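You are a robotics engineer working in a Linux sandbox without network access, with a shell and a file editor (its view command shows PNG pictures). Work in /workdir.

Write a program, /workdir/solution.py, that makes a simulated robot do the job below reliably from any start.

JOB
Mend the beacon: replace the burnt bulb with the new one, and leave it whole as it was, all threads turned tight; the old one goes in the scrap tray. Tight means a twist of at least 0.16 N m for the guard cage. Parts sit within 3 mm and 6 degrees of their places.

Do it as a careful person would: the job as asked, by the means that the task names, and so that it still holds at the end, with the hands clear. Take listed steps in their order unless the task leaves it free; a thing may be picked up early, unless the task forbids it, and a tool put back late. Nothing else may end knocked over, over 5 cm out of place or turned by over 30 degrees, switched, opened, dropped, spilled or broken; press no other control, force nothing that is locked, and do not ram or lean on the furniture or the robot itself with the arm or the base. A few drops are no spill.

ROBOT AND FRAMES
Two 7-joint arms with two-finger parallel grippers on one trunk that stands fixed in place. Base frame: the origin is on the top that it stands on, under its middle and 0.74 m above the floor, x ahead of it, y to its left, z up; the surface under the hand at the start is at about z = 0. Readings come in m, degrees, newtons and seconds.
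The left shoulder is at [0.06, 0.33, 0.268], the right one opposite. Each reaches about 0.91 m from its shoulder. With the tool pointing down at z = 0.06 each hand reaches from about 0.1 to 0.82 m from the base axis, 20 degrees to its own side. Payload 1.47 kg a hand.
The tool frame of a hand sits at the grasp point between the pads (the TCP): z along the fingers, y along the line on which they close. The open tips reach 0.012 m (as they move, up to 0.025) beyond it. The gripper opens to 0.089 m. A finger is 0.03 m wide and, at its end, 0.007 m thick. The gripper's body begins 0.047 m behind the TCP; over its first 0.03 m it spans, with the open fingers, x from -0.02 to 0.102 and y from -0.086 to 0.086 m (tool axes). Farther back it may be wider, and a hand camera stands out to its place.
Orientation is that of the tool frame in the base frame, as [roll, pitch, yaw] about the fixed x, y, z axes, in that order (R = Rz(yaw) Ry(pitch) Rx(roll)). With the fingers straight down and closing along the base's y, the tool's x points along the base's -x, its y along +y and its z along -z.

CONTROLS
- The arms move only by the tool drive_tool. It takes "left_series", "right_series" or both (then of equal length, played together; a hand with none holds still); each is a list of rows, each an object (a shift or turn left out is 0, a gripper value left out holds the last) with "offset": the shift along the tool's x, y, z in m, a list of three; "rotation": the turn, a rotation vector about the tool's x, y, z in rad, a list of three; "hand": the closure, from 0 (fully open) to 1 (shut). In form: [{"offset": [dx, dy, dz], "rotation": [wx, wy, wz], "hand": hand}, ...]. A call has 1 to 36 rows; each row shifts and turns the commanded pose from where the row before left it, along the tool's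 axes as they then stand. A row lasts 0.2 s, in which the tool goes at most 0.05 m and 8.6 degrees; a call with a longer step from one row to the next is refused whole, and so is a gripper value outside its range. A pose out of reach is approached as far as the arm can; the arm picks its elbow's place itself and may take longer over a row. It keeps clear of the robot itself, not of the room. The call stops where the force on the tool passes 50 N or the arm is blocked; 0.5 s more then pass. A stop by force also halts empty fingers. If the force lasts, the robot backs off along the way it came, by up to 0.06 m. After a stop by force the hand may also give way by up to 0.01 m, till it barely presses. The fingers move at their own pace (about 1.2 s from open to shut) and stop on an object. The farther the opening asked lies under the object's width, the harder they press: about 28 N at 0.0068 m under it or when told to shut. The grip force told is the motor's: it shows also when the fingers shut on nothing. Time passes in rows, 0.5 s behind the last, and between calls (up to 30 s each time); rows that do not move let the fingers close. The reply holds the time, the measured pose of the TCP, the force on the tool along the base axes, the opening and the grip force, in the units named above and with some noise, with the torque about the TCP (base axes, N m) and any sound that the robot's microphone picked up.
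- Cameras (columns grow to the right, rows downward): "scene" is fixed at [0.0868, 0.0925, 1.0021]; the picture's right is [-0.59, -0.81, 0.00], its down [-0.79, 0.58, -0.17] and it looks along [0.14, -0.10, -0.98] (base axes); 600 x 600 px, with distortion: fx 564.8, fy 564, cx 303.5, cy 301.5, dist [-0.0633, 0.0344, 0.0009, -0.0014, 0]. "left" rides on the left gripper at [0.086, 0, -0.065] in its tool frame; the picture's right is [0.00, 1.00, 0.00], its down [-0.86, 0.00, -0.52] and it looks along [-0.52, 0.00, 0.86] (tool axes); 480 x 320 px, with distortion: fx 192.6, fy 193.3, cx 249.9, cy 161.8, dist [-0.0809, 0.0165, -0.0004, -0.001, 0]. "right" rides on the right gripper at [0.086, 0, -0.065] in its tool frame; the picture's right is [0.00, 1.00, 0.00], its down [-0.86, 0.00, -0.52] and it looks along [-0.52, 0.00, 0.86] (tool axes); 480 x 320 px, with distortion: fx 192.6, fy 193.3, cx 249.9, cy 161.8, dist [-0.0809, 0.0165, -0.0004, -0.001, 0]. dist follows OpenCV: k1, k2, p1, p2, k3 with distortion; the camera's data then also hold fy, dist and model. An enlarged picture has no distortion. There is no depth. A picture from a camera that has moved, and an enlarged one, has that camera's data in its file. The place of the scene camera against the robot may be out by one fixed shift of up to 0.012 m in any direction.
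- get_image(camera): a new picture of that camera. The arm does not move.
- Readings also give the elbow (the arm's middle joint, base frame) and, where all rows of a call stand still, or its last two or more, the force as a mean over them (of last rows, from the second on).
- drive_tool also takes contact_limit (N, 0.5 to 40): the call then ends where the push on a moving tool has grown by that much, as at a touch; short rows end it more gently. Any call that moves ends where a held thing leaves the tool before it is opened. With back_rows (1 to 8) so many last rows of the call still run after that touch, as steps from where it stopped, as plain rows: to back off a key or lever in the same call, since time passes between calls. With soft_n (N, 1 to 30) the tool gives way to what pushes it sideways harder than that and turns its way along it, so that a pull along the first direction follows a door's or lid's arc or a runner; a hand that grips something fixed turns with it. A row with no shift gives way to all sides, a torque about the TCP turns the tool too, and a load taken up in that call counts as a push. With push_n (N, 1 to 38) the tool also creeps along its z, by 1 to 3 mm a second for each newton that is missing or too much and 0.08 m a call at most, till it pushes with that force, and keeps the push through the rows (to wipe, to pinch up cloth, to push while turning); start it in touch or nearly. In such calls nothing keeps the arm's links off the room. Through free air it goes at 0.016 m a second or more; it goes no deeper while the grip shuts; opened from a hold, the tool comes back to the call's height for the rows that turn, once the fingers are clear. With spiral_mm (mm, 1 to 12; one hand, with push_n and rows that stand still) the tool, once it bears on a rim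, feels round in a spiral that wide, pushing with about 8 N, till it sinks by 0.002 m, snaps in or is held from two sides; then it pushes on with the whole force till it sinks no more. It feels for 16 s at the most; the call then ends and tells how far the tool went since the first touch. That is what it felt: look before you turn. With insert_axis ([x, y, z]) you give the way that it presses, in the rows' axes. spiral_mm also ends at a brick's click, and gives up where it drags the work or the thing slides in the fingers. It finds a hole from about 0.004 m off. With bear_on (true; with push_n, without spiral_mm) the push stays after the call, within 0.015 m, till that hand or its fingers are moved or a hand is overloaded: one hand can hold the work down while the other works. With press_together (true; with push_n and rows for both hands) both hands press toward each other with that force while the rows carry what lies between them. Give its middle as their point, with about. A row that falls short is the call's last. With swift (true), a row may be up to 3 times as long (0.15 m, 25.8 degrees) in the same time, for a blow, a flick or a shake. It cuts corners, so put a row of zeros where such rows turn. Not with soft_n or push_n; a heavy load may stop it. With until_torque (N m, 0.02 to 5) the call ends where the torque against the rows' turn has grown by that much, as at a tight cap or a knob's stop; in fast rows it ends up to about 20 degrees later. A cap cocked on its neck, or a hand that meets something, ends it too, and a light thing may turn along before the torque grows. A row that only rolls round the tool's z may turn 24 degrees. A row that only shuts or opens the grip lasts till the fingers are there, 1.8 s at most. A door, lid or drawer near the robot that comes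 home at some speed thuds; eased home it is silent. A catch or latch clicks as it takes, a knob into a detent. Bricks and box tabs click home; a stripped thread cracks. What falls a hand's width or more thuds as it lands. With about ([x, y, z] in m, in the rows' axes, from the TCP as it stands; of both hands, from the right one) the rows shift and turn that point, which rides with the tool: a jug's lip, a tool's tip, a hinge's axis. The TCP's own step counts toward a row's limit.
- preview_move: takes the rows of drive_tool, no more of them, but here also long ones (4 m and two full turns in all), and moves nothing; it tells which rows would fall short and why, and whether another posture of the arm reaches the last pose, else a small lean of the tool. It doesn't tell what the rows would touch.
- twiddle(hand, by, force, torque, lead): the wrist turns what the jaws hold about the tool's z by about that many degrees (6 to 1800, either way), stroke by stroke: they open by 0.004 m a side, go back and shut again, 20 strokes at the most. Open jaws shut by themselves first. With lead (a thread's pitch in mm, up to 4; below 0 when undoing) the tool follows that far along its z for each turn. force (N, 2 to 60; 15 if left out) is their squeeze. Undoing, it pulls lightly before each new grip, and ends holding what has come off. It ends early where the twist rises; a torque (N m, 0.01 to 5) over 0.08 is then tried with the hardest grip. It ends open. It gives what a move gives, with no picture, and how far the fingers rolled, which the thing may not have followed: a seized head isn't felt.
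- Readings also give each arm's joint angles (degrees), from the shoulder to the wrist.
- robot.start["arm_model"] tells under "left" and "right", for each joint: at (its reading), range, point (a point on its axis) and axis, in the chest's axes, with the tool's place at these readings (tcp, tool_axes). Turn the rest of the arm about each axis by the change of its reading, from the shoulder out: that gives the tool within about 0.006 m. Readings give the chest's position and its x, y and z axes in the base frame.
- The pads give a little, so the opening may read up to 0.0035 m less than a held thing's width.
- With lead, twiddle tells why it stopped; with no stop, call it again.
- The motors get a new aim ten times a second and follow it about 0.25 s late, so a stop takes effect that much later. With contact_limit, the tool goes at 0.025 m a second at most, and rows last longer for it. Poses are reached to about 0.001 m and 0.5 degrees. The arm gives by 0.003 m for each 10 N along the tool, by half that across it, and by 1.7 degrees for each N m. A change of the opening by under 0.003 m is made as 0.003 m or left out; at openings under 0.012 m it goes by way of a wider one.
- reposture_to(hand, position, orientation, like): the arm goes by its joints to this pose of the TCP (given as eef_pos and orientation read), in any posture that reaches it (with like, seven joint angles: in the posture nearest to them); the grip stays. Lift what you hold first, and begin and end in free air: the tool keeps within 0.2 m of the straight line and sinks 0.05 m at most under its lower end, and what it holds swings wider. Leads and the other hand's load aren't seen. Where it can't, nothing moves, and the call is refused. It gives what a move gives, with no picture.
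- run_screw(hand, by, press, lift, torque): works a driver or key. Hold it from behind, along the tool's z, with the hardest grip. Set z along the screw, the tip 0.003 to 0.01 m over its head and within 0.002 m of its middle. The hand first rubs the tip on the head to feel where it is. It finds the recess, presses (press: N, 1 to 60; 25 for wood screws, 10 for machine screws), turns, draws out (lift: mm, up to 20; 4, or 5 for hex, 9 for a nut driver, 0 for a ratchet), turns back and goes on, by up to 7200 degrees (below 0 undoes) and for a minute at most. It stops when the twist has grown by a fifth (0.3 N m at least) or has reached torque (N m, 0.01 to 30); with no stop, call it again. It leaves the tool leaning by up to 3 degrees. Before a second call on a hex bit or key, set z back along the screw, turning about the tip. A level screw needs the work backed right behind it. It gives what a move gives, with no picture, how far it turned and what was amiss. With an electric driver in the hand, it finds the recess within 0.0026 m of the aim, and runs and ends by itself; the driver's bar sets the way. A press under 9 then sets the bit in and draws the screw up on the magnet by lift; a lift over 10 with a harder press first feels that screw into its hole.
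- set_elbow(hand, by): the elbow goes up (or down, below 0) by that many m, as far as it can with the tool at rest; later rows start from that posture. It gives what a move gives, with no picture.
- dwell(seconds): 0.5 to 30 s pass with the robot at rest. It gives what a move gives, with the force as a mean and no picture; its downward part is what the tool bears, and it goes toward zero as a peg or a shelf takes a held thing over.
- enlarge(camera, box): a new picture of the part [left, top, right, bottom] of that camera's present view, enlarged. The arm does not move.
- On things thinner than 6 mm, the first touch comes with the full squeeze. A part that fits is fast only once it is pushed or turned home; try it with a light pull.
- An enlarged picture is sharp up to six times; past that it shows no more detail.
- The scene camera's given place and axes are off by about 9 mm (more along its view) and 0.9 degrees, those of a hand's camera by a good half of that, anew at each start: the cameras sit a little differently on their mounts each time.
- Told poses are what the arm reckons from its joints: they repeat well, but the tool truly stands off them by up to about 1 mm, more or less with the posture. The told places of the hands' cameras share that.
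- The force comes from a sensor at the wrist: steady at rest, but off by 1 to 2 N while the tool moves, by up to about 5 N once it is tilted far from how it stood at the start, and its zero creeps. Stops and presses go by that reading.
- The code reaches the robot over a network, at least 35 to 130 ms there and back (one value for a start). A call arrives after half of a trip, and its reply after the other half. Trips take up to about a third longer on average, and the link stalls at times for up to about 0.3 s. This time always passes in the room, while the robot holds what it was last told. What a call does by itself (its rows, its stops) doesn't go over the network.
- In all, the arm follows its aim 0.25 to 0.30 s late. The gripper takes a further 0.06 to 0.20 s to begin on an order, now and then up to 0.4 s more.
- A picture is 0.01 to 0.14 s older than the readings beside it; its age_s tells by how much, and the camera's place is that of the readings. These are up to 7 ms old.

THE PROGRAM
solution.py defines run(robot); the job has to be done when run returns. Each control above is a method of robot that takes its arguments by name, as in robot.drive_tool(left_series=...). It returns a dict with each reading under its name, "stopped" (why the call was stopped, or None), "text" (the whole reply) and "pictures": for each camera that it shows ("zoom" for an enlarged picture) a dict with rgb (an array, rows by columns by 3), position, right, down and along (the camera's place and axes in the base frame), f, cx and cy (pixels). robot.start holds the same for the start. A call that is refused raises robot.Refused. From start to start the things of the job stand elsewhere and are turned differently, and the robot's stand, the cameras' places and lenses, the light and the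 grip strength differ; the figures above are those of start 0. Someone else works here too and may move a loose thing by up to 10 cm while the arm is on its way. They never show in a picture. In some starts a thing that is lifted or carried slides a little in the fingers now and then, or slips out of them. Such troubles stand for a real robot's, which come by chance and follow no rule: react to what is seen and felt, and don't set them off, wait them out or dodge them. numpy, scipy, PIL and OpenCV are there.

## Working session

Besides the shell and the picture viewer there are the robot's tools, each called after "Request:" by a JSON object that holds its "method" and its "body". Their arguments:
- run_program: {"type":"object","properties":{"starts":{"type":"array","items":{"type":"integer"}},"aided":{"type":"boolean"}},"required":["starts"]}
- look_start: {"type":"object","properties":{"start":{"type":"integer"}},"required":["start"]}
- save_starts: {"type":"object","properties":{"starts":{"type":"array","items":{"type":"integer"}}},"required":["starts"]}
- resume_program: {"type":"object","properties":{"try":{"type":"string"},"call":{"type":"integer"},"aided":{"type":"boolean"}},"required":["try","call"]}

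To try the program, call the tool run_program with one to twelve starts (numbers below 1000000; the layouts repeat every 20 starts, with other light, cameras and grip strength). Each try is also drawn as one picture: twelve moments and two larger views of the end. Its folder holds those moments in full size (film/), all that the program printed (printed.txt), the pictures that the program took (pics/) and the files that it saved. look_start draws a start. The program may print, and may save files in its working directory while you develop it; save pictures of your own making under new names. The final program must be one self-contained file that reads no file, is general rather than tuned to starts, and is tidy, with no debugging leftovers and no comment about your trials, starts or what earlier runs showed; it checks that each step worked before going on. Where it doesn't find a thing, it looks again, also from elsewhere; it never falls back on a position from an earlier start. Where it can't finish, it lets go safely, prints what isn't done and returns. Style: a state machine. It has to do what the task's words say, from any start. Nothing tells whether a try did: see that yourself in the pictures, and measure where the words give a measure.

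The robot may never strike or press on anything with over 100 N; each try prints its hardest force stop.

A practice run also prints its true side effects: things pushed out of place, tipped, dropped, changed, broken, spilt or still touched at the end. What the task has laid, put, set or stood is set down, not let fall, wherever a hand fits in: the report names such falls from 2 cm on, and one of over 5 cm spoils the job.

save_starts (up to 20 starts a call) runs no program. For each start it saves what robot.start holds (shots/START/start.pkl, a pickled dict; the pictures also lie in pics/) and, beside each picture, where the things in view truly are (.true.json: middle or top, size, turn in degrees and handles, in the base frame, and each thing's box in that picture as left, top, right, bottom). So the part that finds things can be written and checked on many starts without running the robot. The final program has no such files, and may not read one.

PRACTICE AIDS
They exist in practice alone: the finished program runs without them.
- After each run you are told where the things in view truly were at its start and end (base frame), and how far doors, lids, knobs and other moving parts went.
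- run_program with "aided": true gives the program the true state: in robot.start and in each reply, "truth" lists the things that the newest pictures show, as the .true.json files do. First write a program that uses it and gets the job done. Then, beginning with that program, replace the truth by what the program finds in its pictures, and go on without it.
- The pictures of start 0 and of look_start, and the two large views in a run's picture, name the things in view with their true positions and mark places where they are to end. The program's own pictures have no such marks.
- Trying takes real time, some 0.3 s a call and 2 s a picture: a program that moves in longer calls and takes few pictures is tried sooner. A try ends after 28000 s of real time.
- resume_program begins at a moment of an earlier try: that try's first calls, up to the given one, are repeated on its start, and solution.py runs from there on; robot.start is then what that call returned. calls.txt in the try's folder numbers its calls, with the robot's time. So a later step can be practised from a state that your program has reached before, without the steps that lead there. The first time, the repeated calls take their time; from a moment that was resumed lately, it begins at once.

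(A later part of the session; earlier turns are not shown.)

```bash
cd /workdir; cat src/e_arm.py src/f_plan.py
```

```text
# ---------------------------------------------------------------- the arm

WIDEST = 0.0888
DOWN = frame(rotation=np.diag([-1.0, 1.0, -1.0]))
HAND_BOXES = np.array([((0.02, -0.022, -0.1), (0.102, 0.022, -0.047)),      # camera
                       ((-0.042, -0.06, -0.2), (0.042, 0.06, -0.08))])      # gripper body


class Interrupted(Exception):
    """A move was stopped unexpectedly, or the held part is gone."""


def hand_pose(position, yaw, swing=np.zeros(3)):
    """The fingers down at this yaw, then swung by a rotation vector."""
    return twist(np.r_[position, swing]) @ turned("z", yaw) @ DOWN


def yaw_and_swing(pose):
    swing = unit(np.cross(pose[:3, 2], UP)) * np.radians(180 - tilt(pose))
    return bearing(-(twist(np.r_[0, 0, 0, -swing]) @ pose)[:2, 0]), swing


def gap(a, b):
    """The distance and the angle between two poses."""
    return np.linalg.norm(a[:3, 3] - b[:3, 3]), np.degrees(Rotation.from_matrix(a[:3, :3].T @ b[:3, :3]).magnitude())


def within(a, b, distance, degrees):
    return np.less(gap(a, b), (distance, degrees)).all()


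def way(start, goal, step, turn=None):
    """Poses that lead from start to goal in a straight line; turn is the change of yaw, if not the shortest."""
    (yaw, swing), (end_yaw, end_swing) = yaw_and_swing(start), yaw_and_swing(goal)
    turn = wrap(end_yaw - yaw) if turn is None else turn
    rows = max(1, gap(start, goal)[0] / step, (abs(turn) + np.degrees(np.linalg.norm(end_swing - swing))) / 7.5)
    return [hand_pose(start[:3, 3] + s * (goal[:3, 3] - start[:3, 3]), yaw + s * turn, swing + s * (end_swing - swing))
            for s in between(0, 1, 1 / rows)[1:]]


def arc(start, goal, step, turn, pivot):
    """Like way(), but swinging round the pivot as seen from above."""
    ends = [(pose[:3, 3] - pivot) * (1, 1, 0) for pose in (start, goal)]
    (near, far), sweep = np.linalg.norm(ends, axis=1), wrap(bearing(ends[1]) - bearing(ends[0]))
    length = np.linalg.norm([far - near, max(near, far) * np.radians(sweep), (goal - start)[2, 3]])
    poses = way(start, goal, step * (gap(start, goal)[0] + MM) / (length + MM), turn)
    for s, pose in zip(np.linspace(0, 1, len(poses) + 1)[1:], poses):
        pose[:2, 3] = (pivot + apply(turned("z", s * sweep), unit(ends[0])) * (near + s * (far - near)))[:2]
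    return poses


def as_rows(poses):
    steps = [inverse(a) @ b for a, b in zip(poses, poses[1:])]
    return [{"offset": step[:3, 3].round(8).tolist(),
             "rotation": Rotation.from_matrix(step[:3, :3]).as_rotvec().round(8).tolist()} for step in steps]


@functools.lru_cache
def hand_points(opening):
    """Points that fill the hand and ring the wrist, in the tool frame."""
    points = [circle(radius, z, 0.015) for radius, z in grid([0.06, 0.09, 0.12], [-0.2, -0.23, -0.26])]
    for low, high in np.vstack([finger_boxes(opening), HAND_BOXES]):
        points.append(grid(*(between(a, b, 0.008 if high[2] > -0.02 else 0.02) for a, b in zip(low, high))))
    return np.vstack(points)


class Arm:
    """One arm with its gripper and camera. `aim` is the pose that it was last sent to."""

    def __init__(self, robot, side):
        model = robot.start["arm_model"][side]
        self.robot, self.side, self.reply = robot, side, robot.start
        self.shoulder = np.add(robot.start["chest position"], model["point"][0])
        self.wrist_sense = np.sign(model["axis"][6][2])
        self.first_posture = list(self.read("joint angles"))
        self.offset, self.twist_zero = np.zeros(3), 0.0     # corrections to the readings
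        self.aim, self.opening, self.squeezing = self.pose, WIDEST, False
        self.lens = robot.start["pictures"][side]
        self.camera = inverse(self.pose) @ camera_pose(self.lens)
        self.mount, self.grey, self.beacon = np.eye(4), None, None

    def read(self, name):
        return self.reply[f"{self.side}_{name}"]

    @property
    def pose(self):
        rotation = Rotation.from_euler("xyz", self.read("orientation"), degrees=True)
        return frame(self.read("eef_pos") + self.offset, rotation.as_matrix())

    @property
    def wrist(self):
        """The last joint's angle, counted so that it grows with the hand's yaw."""
        return self.wrist_sense * self.read("joint angles")[6]

    @property
    def twist(self):
        return self.read("wrist_torque")[2] - self.twist_zero

    def tare(self):
        self.twist_zero += self.twist

    def holds(self):
        return self.squeezing and self.read("gripper_width") > self.opening + 0.002

    def turn_to(self, goal):
        """The change of yaw that takes the hand to the goal with the wrist within its range, and its angle there."""
        here, there = (bearing(apply(pose, (0, 0, -0.25)) - self.shoulder) for pose in (self.aim, goal))
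        change = wrap(yaw_and_swing(goal)[0] - yaw_and_swing(self.aim)[0])
        wrist = self.wrist + change - wrap(there - here)
        return change + wrap(wrist) - wrist, wrap(wrist)

    def reaches(self, poses):
        rows = as_rows([self.aim] + poses[::-1 - len(poses) // 30][::-1])
        return "every row is in reach" in self.robot.preview_move(**{f"{self.side}_series": rows})["text"]

    def _drive(self, poses, **stops):
        """Runs through the poses; gives whether one of the stops ended the move."""
        for first in range(0, len(poses), 36):
            start, batch = self.aim, poses[first:first + 36]
            self.reply = self.robot.drive_tool(**{f"{self.side}_series": as_rows([start] + batch)}, **stops)
            self.aim, stopped = batch[-1], self.reply["stopped"]
            dropped = self.squeezing and (not self.holds() or "left the tool" in str(stopped))
            felt = bool(stopped and stops and not dropped)
            if "push_n" in stops or felt:
                line = start[:3, 2] if "push_n" in stops else unit(self.aim[:3, 3] - start[:3, 3])
                self.aim = shifted(self.aim, line * ((self.pose - self.aim)[:3, 3] @ line))
            if (stopped and not (felt and "contact_limit" in stops)) or not self._arrives():
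                self.aim = self.pose
            if dropped:
                self.squeezing = False
                raise Interrupted("the part has left the fingers")
            if stopped and not felt:
                raise Interrupted(stopped)
            if felt:
                return True
        return False

    def _arrives(self):
        """Gives a lagging arm time to catch up with its aim; gives whether it has."""
        for _ in range(5):
            before = self.pose
            if within(self.aim, before, 0.0015, 0.8):
                return True
            self.reply = self.robot.dwell(seconds=0.5)
            if within(before, self.pose, 0.0004, 0.2):
                break
        return False

    def follow(self, poses):
        """Runs through the poses and comes to rest."""
        self._drive(poses + poses[-1:] * 2)

    def move(self, goal, step=0.02):
        self.follow(way(self.aim, goal, step))

    def feel(self, goal, force, step=0.0025):
        """Moves slowly until the push has grown by the force; gives whether it has."""
        return self._drive(way(self.aim, goal, step), contact_limit=force)

    def feel_round(self):
        """Presses lightly and feels round in a spiral until what is held sinks into its hole."""
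        self._drive([self.aim] * 3, push_n=4, spiral_mm=4)

    def roll(self, degrees, rise=0.0, step=20, **stops):
        """Turns a hand that points down anticlockwise, as seen from above."""
        motion = -np.array([0, 0, rise, 0, 0, np.radians(degrees)])
        return self._drive([self.aim @ twist(s * motion) for s in between(0, 1, step / max(abs(degrees), 1))[1:]],
                           **stops)

    def back_off(self, distance):
        self.move(self.aim @ frame((0, 0, -distance)), 0.012)

    def set_opening(self, opening):
        if opening != self.opening:
            self.reply = self.robot.drive_tool(**{f"{self.side}_series": [{"hand": 1 - opening / WIDEST}]})
        self.opening, self.squeezing = opening, False

    def squeeze(self, width):
        """Shuts on a thing of about this width; gives whether it is between the jaws."""
        self.set_opening(width - 0.009)
        self.squeezing = -0.004 < self.read("gripper_width") - width < 0.005
        return self.squeezing

    def ease_posture(self):
        """Goes back toward the first posture, with the tool in free air."""
        try:
            self.reply = self.robot.reposture_to(hand=self.side, position=self.read("eef_pos"),
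                                                 orientation=self.read("orientation"), like=self.first_posture)
            self.aim = self.pose
        except self.robot.Refused:
            pass

    def look(self, point=None, half=None):
        """A view of all that the camera sees, or of what lies within `half` of the point.

        The picture tells the hand's pose more finely than the readings do, so the next move starts from that.
        """
        size = np.array(self.lens["rgb"].shape[1::-1])
        box = np.r_[0, 0, size]
        if point is not None:
            x, y, depth = apply(inverse(self.pose @ self.camera @ self.mount), point)
            ray, depth = np.array([x, y]) / max(depth, 0.03), max(depth, 0.03)
            bend = 1 + np.polyval(np.r_[self.lens["dist"][1::-1], 0], min(ray @ ray, 2))
            centre = np.clip(self.lens["f"] * ray * bend + (self.lens["cx"], self.lens["cy"]), 20, size - 20)
            reach = self.lens["f"] * half / depth * size / size[1]
            box = np.r_[np.maximum(centre - reach, 0), np.minimum(centre + reach, size)]
        picture = self.robot.enlarge(camera=self.side, box=box.round().astype(int).tolist())["pictures"]["zoom"]
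        self.aim = camera_pose(picture) @ inverse(self.camera)
        self.offset += (self.aim - self.pose)[:3, 3]
        view = View(picture, self.mount, self.aim, self.read("gripper_width"), None if point is None else self.grey)
        self.grey = view.grey if self.grey is None else self.grey
        return view


# ---------------------------------------------------------------- where the hand may go

GAP = 0.022             # how much wider than a part the jaws open
STANDOFF = 0.075        # from where the hand looks at a part before it takes it
LOWEST_FLIGHT = 0.11    # above anything loose, wherever it may have been moved
MAX_LEAN = 62


class Option(collections.namedtuple("Option", "cost hover pose")):
    """A pose for the hand, with the hover from which it is reached in a straight line."""

    def shifted(self, shift):
        return Option(self.cost, shifted(self.hover, shift), shifted(self.pose, shift))


def stops(costs_and_poses):
    return [Option(cost, pose, pose) for cost, pose in costs_and_poses]


def vantages(arm, spot, height):
    """Poses from which the camera looks down on the spot, or on a place near it."""
    options, out = [], (spot - arm.shoulder) * (1, 1, 0)
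    for pull in (0, 0.06, 0.12, 0.2):
        eye = spot * (1, 1, 0) + unit(out) * np.clip(0.42 - np.linalg.norm(out), -pull, pull) + height * UP
        for yaw in range(-150, 181, 30):
            pose = turned("z", yaw) @ DOWN @ turned("y", 20)
            options.append((abs(yaw) + 1000 * pull, shifted(pose, eye - (pose @ arm.camera)[:3, 3])))
    return stops(options)


def closeups(point, yaws=range(0, 360, 20)):
    """Poses from which the camera has a close view of the point."""
    return stops((1000 * z, hand_pose(point + z * UP, yaw)) for z, yaw in grid([0.11, 0.17], yaws))


def grasps(part, where, to_stand):
    """Ways to take a part that is at the pose `where`. One that lies is best taken so that it can be stood up."""
    if tilt(where) < 35:
        spins, swings, lifts = range(90, 450, 60 if part.sides else 20), [0], [0]
    else:
        spins, swings, lifts = bearing(where[2]) + np.array([0, 180]), range(-90, 91, 15), between(0, 0.012, 0.003)
    options = []
    for spin, swing, lift in grid(spins, swings, lifts):
        height = part.floor + 0.012 * np.cos(np.radians(swing)) + 0.015 * abs(np.sin(np.radians(swing)))
        pinch = where @ turned("z", spin) @ frame(height * UP) @ DOWN @ turned("y", swing)
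        pose = shifted(pinch @ frame((0, 0, 0.012 - finger_reach(part.width))), lift * UP)
        lean = 180 - tilt(pose)
        if lean < MAX_LEAN:
            hand = apply(inverse(where) @ pose, hand_points(part.width))
            awkward = to_stand and (abs(swing) > MAX_LEAN or hand[:, 2].min() < 0.006)
            cost = lean + abs(swing) * to_stand + 8000 * lift + 500 * awkward
            options.append(Option(cost, pose @ frame((0, 0, -STANDOFF)), pose))
    return options


def parking_spots(arm, bench, near, blocked):
    """Free places on the table as (cost, point), the best first; blocked are poses where the hand met something."""
    spots = grid(between(0.18, 0.62, 0.02), span(0.62, 0.02), [0])
    spots = spots[(np.abs(apart(spots, arm.shoulder) - 0.45) < 0.17) & (apart(spots, arm.shoulder * (1, -1, 1)) > 0.28)]
    points = np.vstack([thing.points() for thing in bench.things()])
    room = cKDTree(np.vstack([points] + [pose[:3, 3] for pose in blocked])[:, :2]).query(spots[:, :2])[0]
    if points[:, 2].max() > 0.2:    # high enough to meet the wrist
        room = np.minimum(room, cKDTree(points[points[:, 2] > 0.2, :2]).query(spots[:, :2])[0] - 0.1)
    costs = 1000 * (apart(spots, near) + 2.5 * np.maximum(0, 0.11 - room))
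    return [(costs[k], spots[k]) for k in np.argsort(costs) if room[k] > 0.06][:12]


class Pilot:
    """Takes the working hand, with the points of its load, from place to place."""

    def __init__(self, arm, bench):
        self.arm, self.bench = arm, bench
        self.load, self.blocked = np.zeros((0, 3)), []

    def route(self, goal):
        """Poses that lead up, over all things, and down to the goal."""
        arm, heights = self.arm, self.bench.heights(0.016)
        body, step = np.vstack([hand_points(arm.opening), self.load]), 0.02 if len(self.load) else 0.03
        across = [arm.aim] + arc(arm.aim, goal, step, arm.turn_to(goal)[0], arm.shoulder)
        needed = np.array([max(0, 0.03 - heights.clearance(points), LOWEST_FLIGHT - points[:, 2].min())
                           for points in (apply(pose, body) for pose in across)])
        rows = np.arange(len(across))
        across = [shifted(pose, (needed - 0.3 * step * np.abs(rows - row)).max() * UP)
                  for row, pose in enumerate(across)]
        return way(arm.aim, across[0], step) + across[1:] + way(across[-1], goal, step)

    def appraiser(self, part):
        """A function that gives an option's full cost: infinite where the hand has no room to open round the part."""
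        arm, hand = self.arm, hand_points(self.arm.opening)
        close, wide = (self.bench.heights(margin, but=part) for margin in (0.004, 0.016))
        if part is not None:
            hand = hand_points(part.width + GAP) + (finger_reach(part.width) - finger_reach(part.width + GAP)) * UP

        def appraise(option):
            (turn, wrist), points = arm.turn_to(option.hover), apply(option.pose, hand)
            if abs(wrist) > 160 or close.clearance(points) < 0.002:
                return np.inf
            out = apply(option.hover, (0, 0, -0.25)) - arm.shoulder
            strain = max(0, np.linalg.norm(out) - 0.64, 0.22 - np.hypot(*out[:2]))
            tried = sum(within(option.pose, pose, 0.015, 25) for pose in self.blocked)
            return (option.cost + abs(turn) / 3 + 3 * max(0, abs(wrist) - 115) + 3000 * strain
                    + 70 * (wide.clearance(points) < 0.002) + 100 * tried)

        return appraise

    def placings(self, part, hold, spots, hover, home_yaw=None):
        """Ways to set a held part down on one of the (cost, point) spots, with its foot first brought to `hover`.

        It is stood up if the hold allows, else laid where a better hold can be had. With home_yaw it goes back as
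        it was.
        """
        swing, appraise, options = np.degrees(np.arctan2(hold[0, 2], -hold[2, 2])), self.appraiser(part), []
        for lying in (False, True):
            lean = swing - np.copysign(part.lying, swing) if lying else swing
            hand = DOWN @ turned("y", lean if abs(lean) > 2 else 0)
            yaw = 0 if home_yaw is None else home_yaw - bearing((hand @ hold)[:3, 0])
            for spin in range(-180, 180, 30 if home_yaw is None else 60) if abs(lean) < MAX_LEAN else []:
                pose = turned("z", yaw + spin) @ hand
                base = np.r_[part.middle(pose @ hold)[:2], part.points(pose @ hold)[:, 2].min()]
                pose = shifted(pose, -base if lying else -(pose @ hold)[:3, 3])
                regrasps = sorted(grasps(part, pose @ hold, True), key=lambda grasp: grasp.cost)[:12] if lying else []
                for cost, spot in spots:
                    if lying:
                        cost += 400 + min([1500] + [appraise(grasp.shifted(spot)) for grasp in regrasps])
                    elif home_yaw is not None and not part.sides:
                        cost += abs(spin)
                    options.append(Option(cost, shifted(pose, (hover - spot[2]) * UP), pose).shifted(spot))
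        return options

    def choose(self, options, part=None):
        """The cheapest option that leaves the hand room and is in reach; or None."""
        appraise = self.appraiser(part)
        for score, option in best([(-appraise(option), option) for option in options], 12):
            if score > -np.inf and self.arm.reaches(self.route(option.hover) + way(option.hover, option.pose, 0.05)):
                return option
        return None

    def go(self, options, part=None):
        """Travels to the hover of the best option; gives that option, or None if there is none."""
        option = self.choose(options, part)
        if option:
            self.arm.follow(self.route(option.hover))
        return option

    def stand_over(self, spot, height=0.42):
        return self.go(vantages(self.arm, np.asarray(spot), height))

    def two_views(self, point):
        """Close views of a point from two sides, as far as they can be had."""
        views, yaws = [], np.arange(0, 360, 20)
        for _ in range(2):
            if self.go(closeups(point, yaws)):
                views.append(self.arm.look(point, 0.075))
                yaws = yaws[np.abs(wrap(yaws - yaw_and_swing(self.arm.aim)[0])) > 90]
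        return views

    def park(self):
        """Leaves the bench to the other arm."""
        place = (0.42, np.copysign(0.58, self.arm.shoulder[1]), 0.36)
        return self.go(stops((0, hand_pose(place, yaw)) for yaw in range(0, 360, 30)))
```

```bash
cd /workdir; cat src/g_job.py
```

```text
# ---------------------------------------------------------------- the job

TIGHT, TIGHTEN_TO = 0.2, 0.28       # N m: the least twist that is accepted for the cage, and that aimed at
STROKE, MAX_STROKES = 112, 9        # the wrist turns this far to either side
MAX_MOVES, MAX_UPSETS = 45, 12
LOOKOUTS = np.array([(0.3, 0.08, 0), (0.42, 0.3, 0), (0.3, -0.15, 0), (0.45, 0.05, 0), (0.3, 0.5, 0), (0.3, -0.4, 0)])


class Goal(enum.Enum):
    TABLE, TRAY, SOCKET, TIGHTEN = range(4)


class Job:
    """The state machine: each state is a method that returns the next state, or None at the end."""

    def __init__(self, robot):
        self.bench = Bench()
        self.pilot, self.idle = (Pilot(Arm(robot, side), self.bench) for side in ("left", "right"))
        self.part, self.goal = None, None       # the move in hand
        self.hold, self.place = None, None      # the part's pose in the fingers, and where it is to be set down
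        self.doubted = {}                       # parts that have to be looked for, with the poses to try first
        self.twist = None                       # reached on the cage since it was last set on its thread
        self.moves = self.upsets = self.handovers = 0
        self.reviewed, self.trouble = False, None

    @property
    def arm(self):
        return self.pilot.arm

    def run(self):
        state = self.survey
        while state:
            try:
                state = state()
            except Interrupted as reason:
                state = self.upset(reason)

    # ---- getting to know the bench

    def survey(self):
        """Finds the beacon, from one lookout after another."""
        bench = self.bench
        self.idle.park()
        for spot in LOOKOUTS:
            if self.pilot.stand_over(spot):
                likeness, pose = bench.find_flat(self.arm.look(), bench.beacon, range(-180, 0, 6))
                if likeness > LIKELY:
                    bench.beacon.pose = pose
                    for part in (bench.burnt, bench.collar, bench.dome, bench.cage):
                        part.pose = bench.socket(part.seat)
                    if self.calibrate():
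                        return self.take_stock
        return self.give_up("the beacon was not found")

    def calibrate(self):
        """Measures the camera's mount and the beacon's pose from four sides; gives whether the views agree."""
        arm, centre, views = self.arm, self.bench.socket(0.04)[:3, 3], []
        for k, wrist in enumerate(np.copysign(1, arm.wrist) * np.array([135, 45, -45, -135])):
            pose = hand_pose(centre + (0.16, 0.21)[k % 2] * UP, 0)
            pose = pose @ turned("z", arm.turn_to(pose)[1] - wrist) @ frame((0, (0.03, -0.03)[k // 2], 0))
            if self.pilot.go(stops([(0, pose)])):
                views.append(arm.look(centre, 0.11))
        likeness, mount, pose = self.bench.calibrate(views) if len(views) > 2 else (0, None, None)
        if likeness > SURE:
            arm.mount, arm.beacon = mount, pose
            self.bench.place_beacon(pose)
        return likeness > SURE

    def take_stock(self):
        """Finds the tray, the new bulb and the leaflet before anything is taken apart."""
        bench = self.bench
        self.locate_flat(bench.leaflet, range(-135, -44, 4), (0, -0.12, 0))
        if not self.locate_flat(bench.tray, range(0, 180, 6)):
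            return self.give_up("the scrap tray was not found")
        self.doubted[bench.bulb] = None
        return self.decide

    def locate_flat(self, thing, yaws, side=(0, 0, 0)):
        """Looks for a thing until two views agree, the later from above the point `side` of its frame."""
        lookouts, pose = list(LOOKOUTS), thing.pose
        for _ in range(len(lookouts) + 3):
            if pose is None and not lookouts:
                break
            if self.pilot.stand_over(lookouts.pop(0) if pose is None else apply(pose, side)):
                likeness, found = self.bench.find_flat(self.arm.look(), thing, yaws)
                agreed = likeness > SURE and pose is not None and apart(found[:3, 3], pose[:3, 3]) < 0.015
                pose = found if likeness > LIKELY else None
                if agreed:
                    thing.pose = pose
                    return True
        return False

    def tray_stayed(self):
        """Looks whether the tray below the hand is where it was; if not, it is found again."""
        tray = self.bench.tray
        likeness, pose = self.bench.find_flat(self.arm.look(), tray, range(0, 180, 6))
        stayed = likeness > LIKELY and apart(pose[:3, 3], tray.pose[:3, 3]) < 0.015
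        if not stayed:
            self.locate_flat(tray, range(0, 180, 6))
        return stayed

    def search(self):
        """Looks for the part where it is expected, then round there, then all over the bench."""
        bench, part = self.bench, self.part
        expected, part.pose = self.doubted[part], None
        centre = bench.socket()[:3, 3] if expected is None else part.middle(expected)
        spots = [(centre, 0.15)] * (expected is not None)
        spots += [(spot, None) for spot in sorted(LOOKOUTS, key=lambda spot: apart(spot, centre))]
        for spot, half in spots:
            if not self.pilot.stand_over(spot):
                continue
            view = self.arm.look(spot, half) if half else self.arm.look()
            for tilts in ([0], [part.lying]):
                found = [pose for _, pose in bench.candidates(view, part, spot, half or 0.3, tilts)]
                if any(self.verify(part, pose) for pose in found):
                    del self.doubted[part]
                    if part is bench.burnt:
                        self.locate_flat(bench.tray, range(0, 180, 6))
                    return self.decide
        return self.give_up(f"the {part.name} was not found")

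    def verify(self, part, pose):
        """Looks closely whether the part is at this pose: from two sides, unless it plainly stands on the table."""
        bench, part.pose = self.bench, pose
        likeness, pose = bench.confirm(self.arm.look(part.middle(), 0.07), part)
        if likeness > LIKELY and not (likeness > PLAIN and tilt(pose) < 5 and pose[2, 3] < 0.006):
            views = self.pilot.two_views(part.middle(pose))
            likeness, pose = bench.pinpoint(views, part, pose) if views else (0, None)
        part.pose = None
        if likeness > SURE:
            bench.note(part, pose)
        return likeness > SURE

    # ---- choosing the next move

    def decide(self):
        if self.trouble:
            return self.retire
        if self.doubted:
            self.part = next(iter(self.doubted))
            return self.search
        move = self.next_move()
        if move is None:
            return self.retire if self.reviewed else self.review
        self.moves += 1
        self.part, self.goal = move
        return self.approach if self.moves <= MAX_MOVES else self.give_up(f"the {self.part.name} could not be placed")

    def next_move(self):
        """The part to take next and its goal, or None when the job is done."""
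        bench = self.bench
        wanted, stack = [bench.bulb, bench.collar, bench.dome, bench.cage], bench.stack()
        if stack != wanted[:len(stack)]:
            return stack[-1], Goal.TRAY if stack[-1] is bench.burnt else Goal.TABLE
        if stack == wanted and bench.on_thread() and (self.twist is None or bench.seated(bench.cage)):
            if self.twist is None or self.twist < TIGHT:
                return bench.cage, Goal.TIGHTEN
        elif stack and not bench.seated(stack[-1]):
            return stack[-1], Goal.SOCKET
        if not bench.in_tray(bench.burnt):
            return bench.burnt, Goal.TRAY
        return None if stack == wanted else (wanted[len(stack)], Goal.SOCKET)

    def doubt(self, part, pose=None):
        """Has the part looked for before the next move."""
        self.doubted[part] = part.pose if pose is None else pose
        return self.decide

    def change_arm(self):
        """Hands the work to the other arm."""
        self.handovers += 1
        if self.handovers > 6 or not self.pilot.park():
            return self.give_up(f"neither hand can reach the {self.part.name}")
        self.arm.ease_posture()
        self.pilot, self.idle = self.idle, self.pilot
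        if self.arm.beacon is not None:
            self.bench.place_beacon(self.arm.beacon)
        elif not (self.pilot.stand_over(self.bench.socket()[:3, 3]) and self.arm.look() and self.calibrate()):
            return self.change_arm
        return self.decide

    # ---- taking a part

    def approach(self):
        """Goes over the part and looks, until the hand stands right for where the part now is."""
        arm, bench, part = self.arm, self.bench, self.part
        arm.set_opening(part.width + GAP)
        if self.goal is Goal.TRAY and not self.pilot.choose(closeups(bench.tray.pose[:3, 3] + 0.05 * UP)):
            return self.change_arm
        for looks in range(5):
            grasp = self.pilot.choose(grasps(part, part.pose, self.goal is not Goal.TRAY), part)
            if grasp is None:
                return self.change_arm
            if looks and within(arm.aim, grasp.hover, 0.008, 12):
                arm.move(grasp.hover)
                self.place = grasp.pose
                return self.descend
            arm.follow(self.pilot.route(grasp.hover))
            likeness, pose = bench.confirm(arm.look(part.middle(), 0.065), part)
            if likeness < SURE:
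                break
            bench.note(part, pose)
        return self.doubt(part)

    def descend(self):
        """Brings the open jaws round the part, and shuts them if it is still there."""
        arm, bench, part = self.arm, self.bench, self.part
        if arm.feel(self.place, 5, 0.005):
            self.pilot.blocked.append(self.place)
            return self.withdraw
        if self.goal is Goal.TIGHTEN:
            return self.tighten
        if not bench.on_beacon(part):
            likeness, pose = bench.between_jaws(arm.look(part.middle(), 0.06), part)
            if likeness < LIKELY + 0.1 or apart(part.middle(pose), part.middle()) > 0.004:
                return self.withdraw
        self.hold = inverse(arm.pose) @ part.pose
        self.hold[1, 3] -= part.middle(self.hold)[1]
        if part is bench.cage and bench.on_thread():
            return self.unscrew
        return self.lift if arm.squeeze(part.width) else self.withdraw

    def withdraw(self):
        """Leaves the part where it is, to look for it anew."""
        self.arm.set_opening(self.part.width + GAP)
        self.arm.back_off(STANDOFF)
        return self.doubt(self.part)

    def regrip(self, wrist):
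        """Takes a new grip on the cage, at the same height, with the wrist at this angle; gives whether it holds."""
        arm, height = self.arm, self.arm.pose[2, 3]
        arm.set_opening(self.part.width + GAP)
        arm.roll(wrist - arm.wrist, height - arm.pose[2, 3])
        arm.tare()
        return arm.squeeze(self.part.width)

    def unscrew(self):
        """Undoes the cage stroke by stroke until a light pull finds it free."""
        arm, rise = self.arm, self.part.pose[2, 3] - self.part.seat
        for _ in range(MAX_STROKES):
            if not self.regrip(-STROKE):
                break
            lead = np.clip(THREAD + 0.5 * MM - rise, 0, PITCH * STROKE / 180)
            arm.roll(2 * STROKE, lead, 12)
            rise += lead
            if rise > THREAD:
                start = arm.aim
                if not arm.feel(shifted(start, 0.006 * UP), 8, 0.001):
                    return self.lift
                arm.move(start)
        return self.withdraw

    def lift(self):
        """Draws the part out and up, and looks how it sits in the fingers."""
        arm, bench, part = self.arm, self.bench, self.part
        was, inside, start = part.pose, bench.on_beacon(part), arm.aim
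        part.pose = None
        rise = bench.top() + 0.015 - part.points(arm.pose @ self.hold)[:, 2].min() if inside else 0
        if arm.feel(shifted(start, max(rise, 0.03) * UP), 12, 0.005):
            arm.feel(start, 15)
            part.pose = was
            return self.withdraw
        if part is bench.cage:
            self.twist = None
        self.see_hold()
        return self.carry

    def see_hold(self, half=0.06):
        """Measures the part's pose in the fingers; gives the view if the part was made out in it."""
        view = self.arm.look(self.part.middle(self.arm.pose @ self.hold) - 0.01 * UP, half)
        likeness, hold = self.bench.in_hand(view, self.part, self.hold)
        self.hold = hold if likeness > LIKELY else self.hold
        self.pilot.load = self.part.points(self.hold)
        return view if likeness > LIKELY else None

    # ---- setting it down

    def carry(self):
        """Carries the part over its goal. One that sits askew in the fingers is first stood on the table."""
        arm, bench, part = self.arm, self.bench, self.part
        if self.goal is Goal.SOCKET and tilt(self.hold) < 174:
            self.goal = Goal.TABLE
        hover, home_yaw = LOWEST_FLIGHT, None
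        if self.goal is Goal.SOCKET:
            spots = [(0, bench.socket(part.seat)[:3, 3])]
            hover, home_yaw = max(bench.top() + 0.03, hover), bearing(bench.beacon.pose[:3, 0])
        elif self.goal is Goal.TRAY:
            spots = [(0, apply(bench.tray.pose, 0.004 * UP))]
        else:
            spots = parking_spots(arm, bench, (arm.aim[:3, 3] + bench.socket()[:3, 3]) / 2, self.pilot.blocked)
        option = self.pilot.go(self.pilot.placings(part, self.hold, spots, hover, home_yaw), part)
        if option:
            self.place = option.pose @ self.hold
            return self.aim_off
        if self.goal is Goal.TABLE:
            return self.give_up(f"there is no place to set the {part.name} down")
        self.goal = Goal.TABLE
        return self.carry

    def aim_off(self):
        """Looks at the held part and at its goal once more, as either may have moved on the way."""
        arm, bench, part = self.arm, self.bench, self.part
        view = self.see_hold(0.075)
        if angle_between((arm.aim @ self.hold)[:3, 2], self.place[:3, 2]) > 4:
            return self.retry_carry
        if self.goal is Goal.SOCKET and view:
            bench.sight_beacon(view, (part.shape, arm.pose @ self.hold))
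            self.place[:3, 3] = bench.socket(part.seat + THREAD * (part is bench.cage))[:3, 3]
        elif self.goal is Goal.SOCKET:
            self.goal = Goal.TABLE
            return self.carry
        elif self.goal is Goal.TRAY and not self.tray_stayed():
            return self.retry_carry
        return self.lower

    def retry_carry(self):
        self.moves += 1
        return self.carry if self.moves <= MAX_MOVES else self.give_up(f"the {self.part.name} could not be placed")

    def lower(self):
        """Lowers the part until it is felt to rest at its place; on the socket's rim it feels round for the way in."""
        arm, part, socket = self.arm, self.part, self.goal is Goal.SOCKET
        slack = 0.003 if socket and part is self.bench.cage else 0.006

        def lacking():
            return (arm.pose @ self.hold - self.place)[2, 3]

        for _ in range(3):
            target = shifted(arm.aim, (self.place - arm.aim @ self.hold)[:3, 3])
            arm.move(at_height(target, arm.aim[2, 3]))
            touched = lacking() > 0.02 and arm.feel(shifted(target, 0.016 * UP), 3)
            touched = touched or arm.feel(shifted(target, -0.008 * UP), 3, 0.001)
            if touched and lacking() > slack:
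                arm.feel_round() if socket else self.see_hold()
            if touched and lacking() < slack:
                return self.release
            arm.move(shifted(arm.aim, 0.004 * UP))
        return self.back_out

    def back_out(self):
        """The part does not go down: it is taken elsewhere, and what is in its way is looked at."""
        bench, arm = self.bench, self.arm
        self.pilot.blocked.append(self.place @ inverse(self.hold))
        arm.feel(shifted(arm.aim, max(0.03, bench.top() + 0.015 - (arm.pose @ self.hold)[2, 3]) * UP), 12, 0.005)
        if self.goal is Goal.SOCKET and bench.stack():
            self.doubt(bench.stack()[-1])
        self.goal = Goal.TABLE
        return self.retry_carry

    def release(self):
        """Lets go, backs off, and looks whether the part stayed where it was set."""
        arm, bench, part = self.arm, self.bench, self.part
        bench.note(part, arm.pose @ self.hold)
        self.pilot.load = np.zeros((0, 3))
        arm.set_opening(part.width + GAP)
        arm.back_off(STANDOFF)
        return self.check

    def check(self):
        likeness, pose = self.bench.confirm(self.arm.look(self.part.middle(), 0.065), self.part)
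        if likeness < SURE:
            return self.doubt(self.part)
        self.bench.note(self.part, pose)
        return self.decide

    def tighten(self):
        """Runs the cage down stroke by stroke, then turns it on in small steps until the twist is enough."""
        arm, self.twist = self.arm, 0.0
        for _ in range(MAX_STROKES):
            if self.twist > TIGHT or not self.regrip(STROKE):
                break
            if arm.roll(-2 * STROKE, step=12, push_n=4, until_torque=0.12):
                for _ in range(20):
                    arm.roll(-4 if self.twist < TIGHT else -2)
                    self.twist = arm.twist
                    if self.twist > TIGHTEN_TO:
                        break
        self.part.pose = shifted(self.part.pose, (arm.pose - self.place)[2, 3] * UP)
        arm.set_opening(self.part.width + GAP)
        arm.back_off(STANDOFF)
        return self.check

    def review(self):
        """Looks once more whether the burnt bulb is in the tray."""
        self.part, self.reviewed = self.bench.burnt, True
        if self.pilot.go(closeups(self.part.middle())) and self.tray_stayed():
            return self.check
        return self.doubt(self.part)

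    # ---- when things go wrong, and the end

    def upset(self, reason):
        """Gives the state that follows an interrupted move."""
        self.upsets += 1
        if self.upsets > MAX_UPSETS + 3:
            return self.report
        return self.recover if self.upsets != MAX_UPSETS else self.give_up(str(reason))

    def recover(self):
        """Gets the hand up and free; a part that is no longer held has to be found again."""
        arm, part = self.arm, self.part
        if arm.holds() and part.pose is None:
            arm.move(shifted(arm.aim, 0.03 * UP), 0.01)
            self.goal = Goal.TABLE
            self.see_hold()
            return self.carry
        if part is not None and part not in self.doubted:
            self.doubt(part, arm.pose @ self.hold if part.pose is None else None)
            self.pilot.load = np.zeros((0, 3))
            arm.set_opening(part.width + GAP)
        arm.move(shifted(arm.aim, 0.05 * UP), 0.01)
        return self.decide if self.bench.tray.pose is not None else self.survey

    def give_up(self, reason):
        """Gives the state that leads to a safe stop: a held part is first carried to the table, if that can be."""
        first, self.trouble, self.goal = not self.trouble, self.trouble or reason, Goal.TABLE
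        if not self.arm.holds():
            return self.retire
        return self.carry if first else self.set_down_here

    def set_down_here(self):
        self.arm.feel(at_height(self.arm.aim, 0.02), 3)
        return self.release

    def retire(self):
        self.pilot.park()
        return self.report

    def report(self):
        bench = self.bench
        if not self.trouble:
            print(f"The beacon is mended; the cage was turned to {self.twist:.2f} N m.")
            return None
        known = bench.beacon.pose is not None
        left = [] if known and bench.tray.pose is not None and bench.in_tray(bench.burnt) else ["scrap the burnt bulb"]
        swapped = bench.seated(bench.bulb)
        left += [f"fit the {part.name}" for part in bench.parts[1:] if not (swapped and bench.seated(part))]
        left += ["tighten the cage"] * ((self.twist or 0) < TIGHT)
        print(f"Stopped, as {self.trouble}. Not done: {', '.join(left) or 'the last check'}.")
        return None


def run(robot):
    Job(robot).run()
```

```bash
cd /workdir; cat dev/harness.py dev/drops.py dev/resume.sh dev/odd.py dev/brief.sh dev/show.py dev/ed.py; ls runs | tail -30
```

```text
# ======================= dev harness (not part of the final program)
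import pickle, time, traceback
_LOG = open('log.txt', 'w'); _SHOTS = []; _S = {'truth': {}, 'n': 0, 't': 0}
_NAMES = {'guard cage': 'guard cage', 'dome': 'beacon dome', 'holding collar': 'holding collar', 'burnt bulb': 'burnt bulb', 'new bulb': 'bulb', 'scrap tray': 'scrap tray', 'leaflet': 'leaflet'}
def _log(*a): print(f"[{_S['n']:3d} {_S['t']:6.1f}]", *a, file=_LOG, flush=True)
def _v(x): return '(' + ' '.join(f'{1000*a:.1f}' for a in x) + ')'
def _p(thing, pose):
    if pose is None: return 'None'
    m = thing.middle(pose) if isinstance(thing, Part) else pose[:3, 3]
    s = f'{_v(m)} tilt {tilt(pose):.1f} yaw {bearing(pose[:3,0]):.0f}'
    t = _S['truth'].get(_NAMES.get(thing.name))
    if t: s += f" ERR {_v((m - t['centre'])[:3 if isinstance(thing, Part) else 2])} true tilt {t.get('tilt')} yaw {t.get('yaw')}"
    return s
class _Robot:
    def __init__(s, r): s._r = r; s.start = r.start; s.Refused = r.Refused
    def __getattr__(s, name):
        def call(**kw):
            r = getattr(s._r, name)(**kw); _S['n'] += 1; _S['t'] = r.get('t', _S['t'])
            if r.get('pictures') and name == 'enlarge':
                _S['truth'] = {t['name']: t for t in r.get('truth', []) if 'centre' in t}
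            if name == 'preview_move':
                if 'every row is in reach' not in r['text']: _log('   preview:', r['text'][:160].replace('\n', ' '))
            elif name == 'dwell': _log('   dwell', _v(r['left_eef_pos']), _v(r['right_eef_pos']))
            elif name != 'enlarge':
                h = 'left' if 'left_series' in kw or kw.get('hand') == 'left' else 'right'
                extra = [l[:110] for l in r['text'].split('\n') if not l.startswith(('left_', 'right_', 'chest', 't:', 'truth', 'left joints', 'right joints')) and l and l[:30] not in str(r['stopped'])]
                opts = {k: v for k, v in kw.items() if 'series' not in k}
                if r['stopped'] or extra or opts or _VERBOSE or _S.get('state') in ('unscrew', 'tighten'):
                    _log(f"   {h[0]} {len(kw.get(h+'_series', []))} {opts} p={_v(r[h+'_eef_pos'])} F={r[h+'_wrist_force']} Tz={r[h+'_wrist_torque'][2]} w={r[h+'_gripper_width']} j7={r[h+'_joint angles'][6]} e={r[h+'_elbow'][2]:.2f} {str(r['stopped'] or '')[:50]} {extra or ''}")
            return r
        return call
_VERBOSE = False
MAX_MOVES = 18
def _wrap(cls, name, show):
    f = getattr(cls, name)
    def g(self, *a, **k):
        t0 = time.process_time(); r = f(self, *a, **k)
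        _log(f'  {name} #{len(_SHOTS)-1} {time.process_time()-t0:.1f}s', show(self, r, *a, **k)); return r
    setattr(cls, name, g)
_wrap(Bench, 'find_flat', lambda s, r, v, t, y: f'{t.name} {r[0]:.2f} {_p(t, r[1])}')
_wrap(Bench, 'confirm', lambda s, r, v, p: f'{p.name} {r[0]:.2f} {_p(p, r[1])}')
_wrap(Bench, 'between_jaws', lambda s, r, v, p: f'{p.name} {r[0]:.2f} {_p(p, r[1])}')
_wrap(Bench, 'pinpoint', lambda s, r, v, p, q: f'{p.name} {r[0]:.2f} {_p(p, r[1])}')
_wrap(Bench, 'in_hand', lambda s, r, v, p, h: f'{p.name} {r[0]:.2f} hold {_v(r[1][:3,3])} swing {180-tilt(r[1]):.1f} | {_p(p, v.tool @ r[1])}')
_wrap(Bench, 'candidates', lambda s, r, v, p, *a: f'{p.name} {a[2]} ' + ' | '.join(f'{q:.2f} {_p(p, P)}' for q, P in r))
_wrap(Bench, 'calibrate', lambda s, r, v: f'{len(v)} views {r[0]:.2f} mount {_v(r[1][:3,3])} {np.degrees(Rotation.from_matrix(r[1][:3,:3]).as_rotvec()).round(2)} beacon {_p(s.beacon, r[2])}')
_wrap(Bench, 'sight_beacon', lambda s, r, *a: _p(s.beacon, s.beacon.pose))
_view_init = View.__init__
def _keep(self, picture, mount, tool, opening, grey=None):
    _view_init(self, picture, mount, tool, opening, grey)
    job = _S.get('job')
    _SHOTS.append(dict(picture=dict(picture), mount=mount, tool=tool, opening=opening, grey=self.grey, truth=_S['truth'], state=_S.get('state'),
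                       poses={t.name: t.pose.copy() for t in job.bench.things()}, part=job.part and job.part.name, hold=None if job.hold is None else job.hold.copy()))
View.__init__ = _keep
def _trace(name):
    f = getattr(Job, name)
    def g(self, *a):
        _S['state'] = name
        if not a: _snap(self, name)
        _log(name.upper(), self.part.name if self.part else '', self.goal.name if self.goal else '', self.arm.side, 'elbow', _v(self.arm.read('elbow')), *a); return f(self, *a)
    setattr(Job, name, g)
for _n, _f in list(vars(Job).items()):
    if callable(_f) and _n not in ('__init__', 'run', 'next_move', 'see_hold', 'regrip', 'doubt', 'verify', 'locate_flat', 'decide', 'tray_stayed'): _trace(_n)
_SNAPS = []
def _snap(job, state):
    arms = {p.arm.side: dict(arm={k: copy.deepcopy(v) for k, v in vars(p.arm).items() if k not in ('robot', 'reply', 'lens')}, load=p.load, blocked=list(p.blocked)) for p in (job.pilot, job.idle)}
    b = job.bench
    _SNAPS.append(dict(n=_S['n'], state=state, arms=arms, side=job.arm.side, poses={t.name: t.pose.copy() for t in b.things()}, part=job.part and job.part.name, goal=job.goal and job.goal.name,
                       doubted={p.name: copy.copy(v) for p, v in job.doubted.items()}, plain={k: copy.deepcopy(v) for k, v in vars(job).items() if k not in ('bench', 'pilot', 'idle', 'part', 'goal', 'doubted')}))
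def _restore(robot, snap):
    start = dict(robot.start); start['pictures'] = {k: dict(v, rgb=np.zeros((320, 480, 3), np.uint8)) for k, v in snap['lenses'].items()}
    r = _Robot(robot); r.start = start; job = Job(r); b = job.bench
    if snap['side'] != job.arm.side: job.pilot, job.idle = job.idle, job.pilot
    for p in (job.pilot, job.idle):
        d = snap['arms'][p.arm.side]; vars(p.arm).update(d['arm']); p.load, p.blocked = d['load'], d['blocked']
    things = {t.name: t for t in (b.beacon, b.tray, b.leaflet, *b.parts)}
    for n, pose in snap['poses'].items(): things[n].pose = pose
    vars(job).update(snap['plain']); job.part = things.get(snap['part']); job.goal = snap['goal'] and Goal[snap['goal']]
    job.doubted = {things[n]: v for n, v in snap['doubted'].items()}; _S['n'] = snap['n']
    return job
_RESUME = None
def _first(job, state): return state
def run(robot):
    job = _S['job'] = _restore(robot, _RESUME) if _RESUME else Job(_Robot(robot))
    try:
        if _RESUME:
            def once():
                del job.survey
                return _first(job, getattr(job, _RESUME['state']))
            job.survey = once
        job.run()
    except Exception: _log(traceback.format_exc()); raise
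    finally:
        _log('END moves', job.moves, 'upsets', job.upsets, 'handovers', job.handovers, 'twist', job.twist, 'trouble', job.trouble, 'cpu', round(time.process_time()))
        pickle.dump(_SHOTS, open('shots.pkl', 'wb'))
        pickle.dump(dict(snaps=_SNAPS, lenses={p.arm.side: {k: v for k, v in p.arm.lens.items() if k != 'rgb'} for p in (job.pilot, job.idle)}), open('snaps.pkl', 'wb'))

# ---- dev only: lets go of the held part at random moments of a carry
MAX_MOVES = 26
_follow = Arm.follow
_D = {}
def _butter(self, poses):
    job = _S['job']
    if not _D:
        _D['rng'] = np.random.default_rng(int(abs(self.robot.start['left_eef_pos'][0]) * 1e4 + abs(self.robot.start['right_eef_pos'][1]) * 1e7))
        _D['at'] = set(_D['rng'].choice(_CARRIES, _NDROPS, replace=False).tolist()); _D['n'] = -1
    if _S.get('state') == 'carry' and self.squeezing and len(poses) > 3:
        _D['n'] += 1
        if _D['n'] in _D['at']:
            k = int(_D['rng'].integers(1, len(poses) - 1))
            _follow(self, poses[:k]); _log('DROP', job.part.name, _p(job.part, self.pose @ job.hold))
            self.robot.drive_tool(**{f'{self.side}_series': [{'hand': 1 - (job.part.width + 0.008) / WIDEST}]})
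            self.robot.dwell(seconds=0.5)
            self.reply = self.robot.drive_tool(**{f'{self.side}_series': [{'hand': 1 - self.opening / WIDEST}]})
            poses = poses[k:k + 1]
    return _follow(self, poses)
Arm.follow = _butter
_CARRIES, _NDROPS = 9, 2
#!/bin/bash
# resume.sh RUN CALL STATE [extra.py]: builds solution.py so that it goes on from that snapshot
cd /workdir; python3 - "$@" <<'PY'
import sys,pickle,base64
d=pickle.load(open(f'runs/{sys.argv[1]}/snaps.pkl','rb'))
s=next(s for s in d['snaps'] if s['n']==int(sys.argv[2]) and s['state']==sys.argv[3]); s['lenses']=d['lenses']
t=f"\nimport base64\n_RESUME = pickle.loads(base64.b64decode({base64.b64encode(pickle.dumps(s))!r}))\n"
if len(sys.argv)>4: t+=open(sys.argv[4]).read()
open('dev/_resume.py','w').write(t)
PY
dev/build.sh harness.py _resume.py
"""odd.py PREFIX : one paragraph per run with what was out of the ordinary"""
import sys,glob,re,os
import numpy as np
for d in sorted(glob.glob(f'/workdir/runs/{sys.argv[1]}*'),key=lambda d:(d[:-len(d.split('start')[-1])],int(d.split('start')[-1]))):
    if not os.path.exists(d+'/log.txt'): continue
    L=open(d+'/log.txt').read().split('\n'); ev=[]; lows={}; lastin={}; rel=[]
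    for l in L:
        m=re.match(r'\[ *(\d+) +([\d.]+)\] +(.*)',l)
        if not m:
            if l.strip(): ev.append(l.strip()[:90])
            continue
        n,t,r=m.groups(); w=r.split()
        if w[0] in('WITHDRAW','BACK_OUT','UPSET','CHANGE_ARM','RETRY_CARRY','GIVE_UP','SET_DOWN_HERE','DROP') or (w[0]=='SEARCH' and int(n)>55):
            ev.append(f"{n}:{w[0]} {' '.join(w[1:3]).replace('guard ','').replace('holding ','')}"+(' '+r.split(')')[-1][:40] if w[0] in('UPSET','GIVE_UP') else ''))
        if 'spiral_mm' in r: ev.append(f'{n}:spiral')
        if w[0] in('confirm','in_hand','between_jaws','pinpoint','calibrate'):
            q=re.search(r's (.*?) (\d\.\d\d) ',r); name,s=q.group(1).split()[-1] if w[0]!='calibrate' else '',float(q.group(2))
            name={'bulb':q.group(1)}.get(name,name)
            e=re.search(r'ERR \((.*?)\)',r); e=np.array(e.group(1).split(),float) if e else np.zeros(3)
            if int(n)>55 or w[0]=='calibrate':
                if s<0.56 or (np.hypot(*e[:2])>2.2 or abs(e[-1])>2.2): ev.append(f"{n}:{w[0]}{w[1]} {name} {s} err{np.linalg.norm(e):.1f}")
            if w[0]=='in_hand':
                h=re.search(r'hold \((.*?)\) swing ([\d.]+)',r); z=float(h.group(1).split()[2]); sw=float(h.group(2))
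                nom={'cage':105.5,'dome':53.6,'collar':36.2}.get(name,46.5)
                if (abs(z-nom)>4 or sw>2.5) and lastin.get(name)!=round(z/3): ev.append(f'{n}:slid {name} {z-nom:.0f}mm sw{sw:.0f}')
                lastin[name]=round(z/3)
        if w[0]=='END': print(os.path.basename(d),f't={t}',r[4:])
    if ev: print('    '+'; '.join(ev)[:int(sys.argv[2]) if len(sys.argv)>2 else 700])
#!/bin/bash
# brief.sh RUN : condensed log
grep -vE "dwell|^\[.*\]    [lr] [0-9]+ \{\}|DESCEND|AIM_OFF|RELEASE|CHECK|LIFT|CARRY|LOWER|contact_limit': (5|12|8|3)\} .*[0-9]  $" /workdir/runs/$1/log.txt | sed -E 's/ true tilt/ tt/; s/stopped in row ([0-9]+) \((left|right) hand\):/STOP\1/; s/the force on the to//; s/contact_limit/cl/' | cut -c1-${2:-150}
"""show.py RUN i j k ... : views with the overlay of what the program believed"""
from vlib import *
def shots(r): return pickle.load(open(f'/workdir/runs/{r}/shots.pkl','rb'))
def view_of(s): return View(s['picture'],s['mount'],s['tool'],s['opening'],s['grey'])
def bench_of(s):
    b=Bench()
    for t in (b.beacon,b.tray,b.leaflet,*b.parts): t.pose=s['poses'].get(t.name)
    return b
def part_of(b,n): return next(p for p in b.parts if p.name==n)
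if __name__=='__main__':
    ims=[]; r=None
    for a in sys.argv[1:]:
        if '_' in a: r=a; S=shots(r); continue
        s=S[int(a)]; b=bench_of(s); v=view_of(s)
        items=[(t.shape,t.pose) for t in b.things()]
        if s['part'] and s['part'] not in s['poses'] and s['hold'] is not None and s['state'] in('lift','aim_off','lower'): items.append((part_of(b,s['part']).shape,s['tool']@s['hold']))
        im=draw(v,items if os.environ.get('OV','1')=='1' else [],others=items)
        cv2.putText(im,f"{r} #{a} {s['state']}",(5,20),0,0.7,(0,255,0),2); ims.append(im)
    sheet(ims,'/workdir/my/z.png',2 if len(ims)<7 else 3,800 if len(ims)<7 else 600)
def sub(p,a,b):
    p='/workdir/src/'+p if '/' not in p else p
    s=open(p).read(); assert s.count(a)==1,(p,s.count(a),a); open(p,'w').write(s.replace(a,b))
def between(p,a,b,new):
    """replace from the start of a up to the start of b"""
    p='/workdir/src/'+p if '/' not in p else p
    s=open(p).read(); i=s.index(a); j=s.index(b,i+1); open(p,'w').write(s[:i]+new+s[j:])
020_start16
021_start14
022_start14
023_start14
023_start17
023_start18
023_start19
024_start22
024_start23
025_start22
026_start40
026_start41
026_start42
026_start43
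026_start44
026_start45
026_start46
026_start47
026_start48
026_start49
026_start50
026_start51
027_start52
027_start53
027_start54
027_start55
027_start56
027_start57
027_start58
027_start59
```

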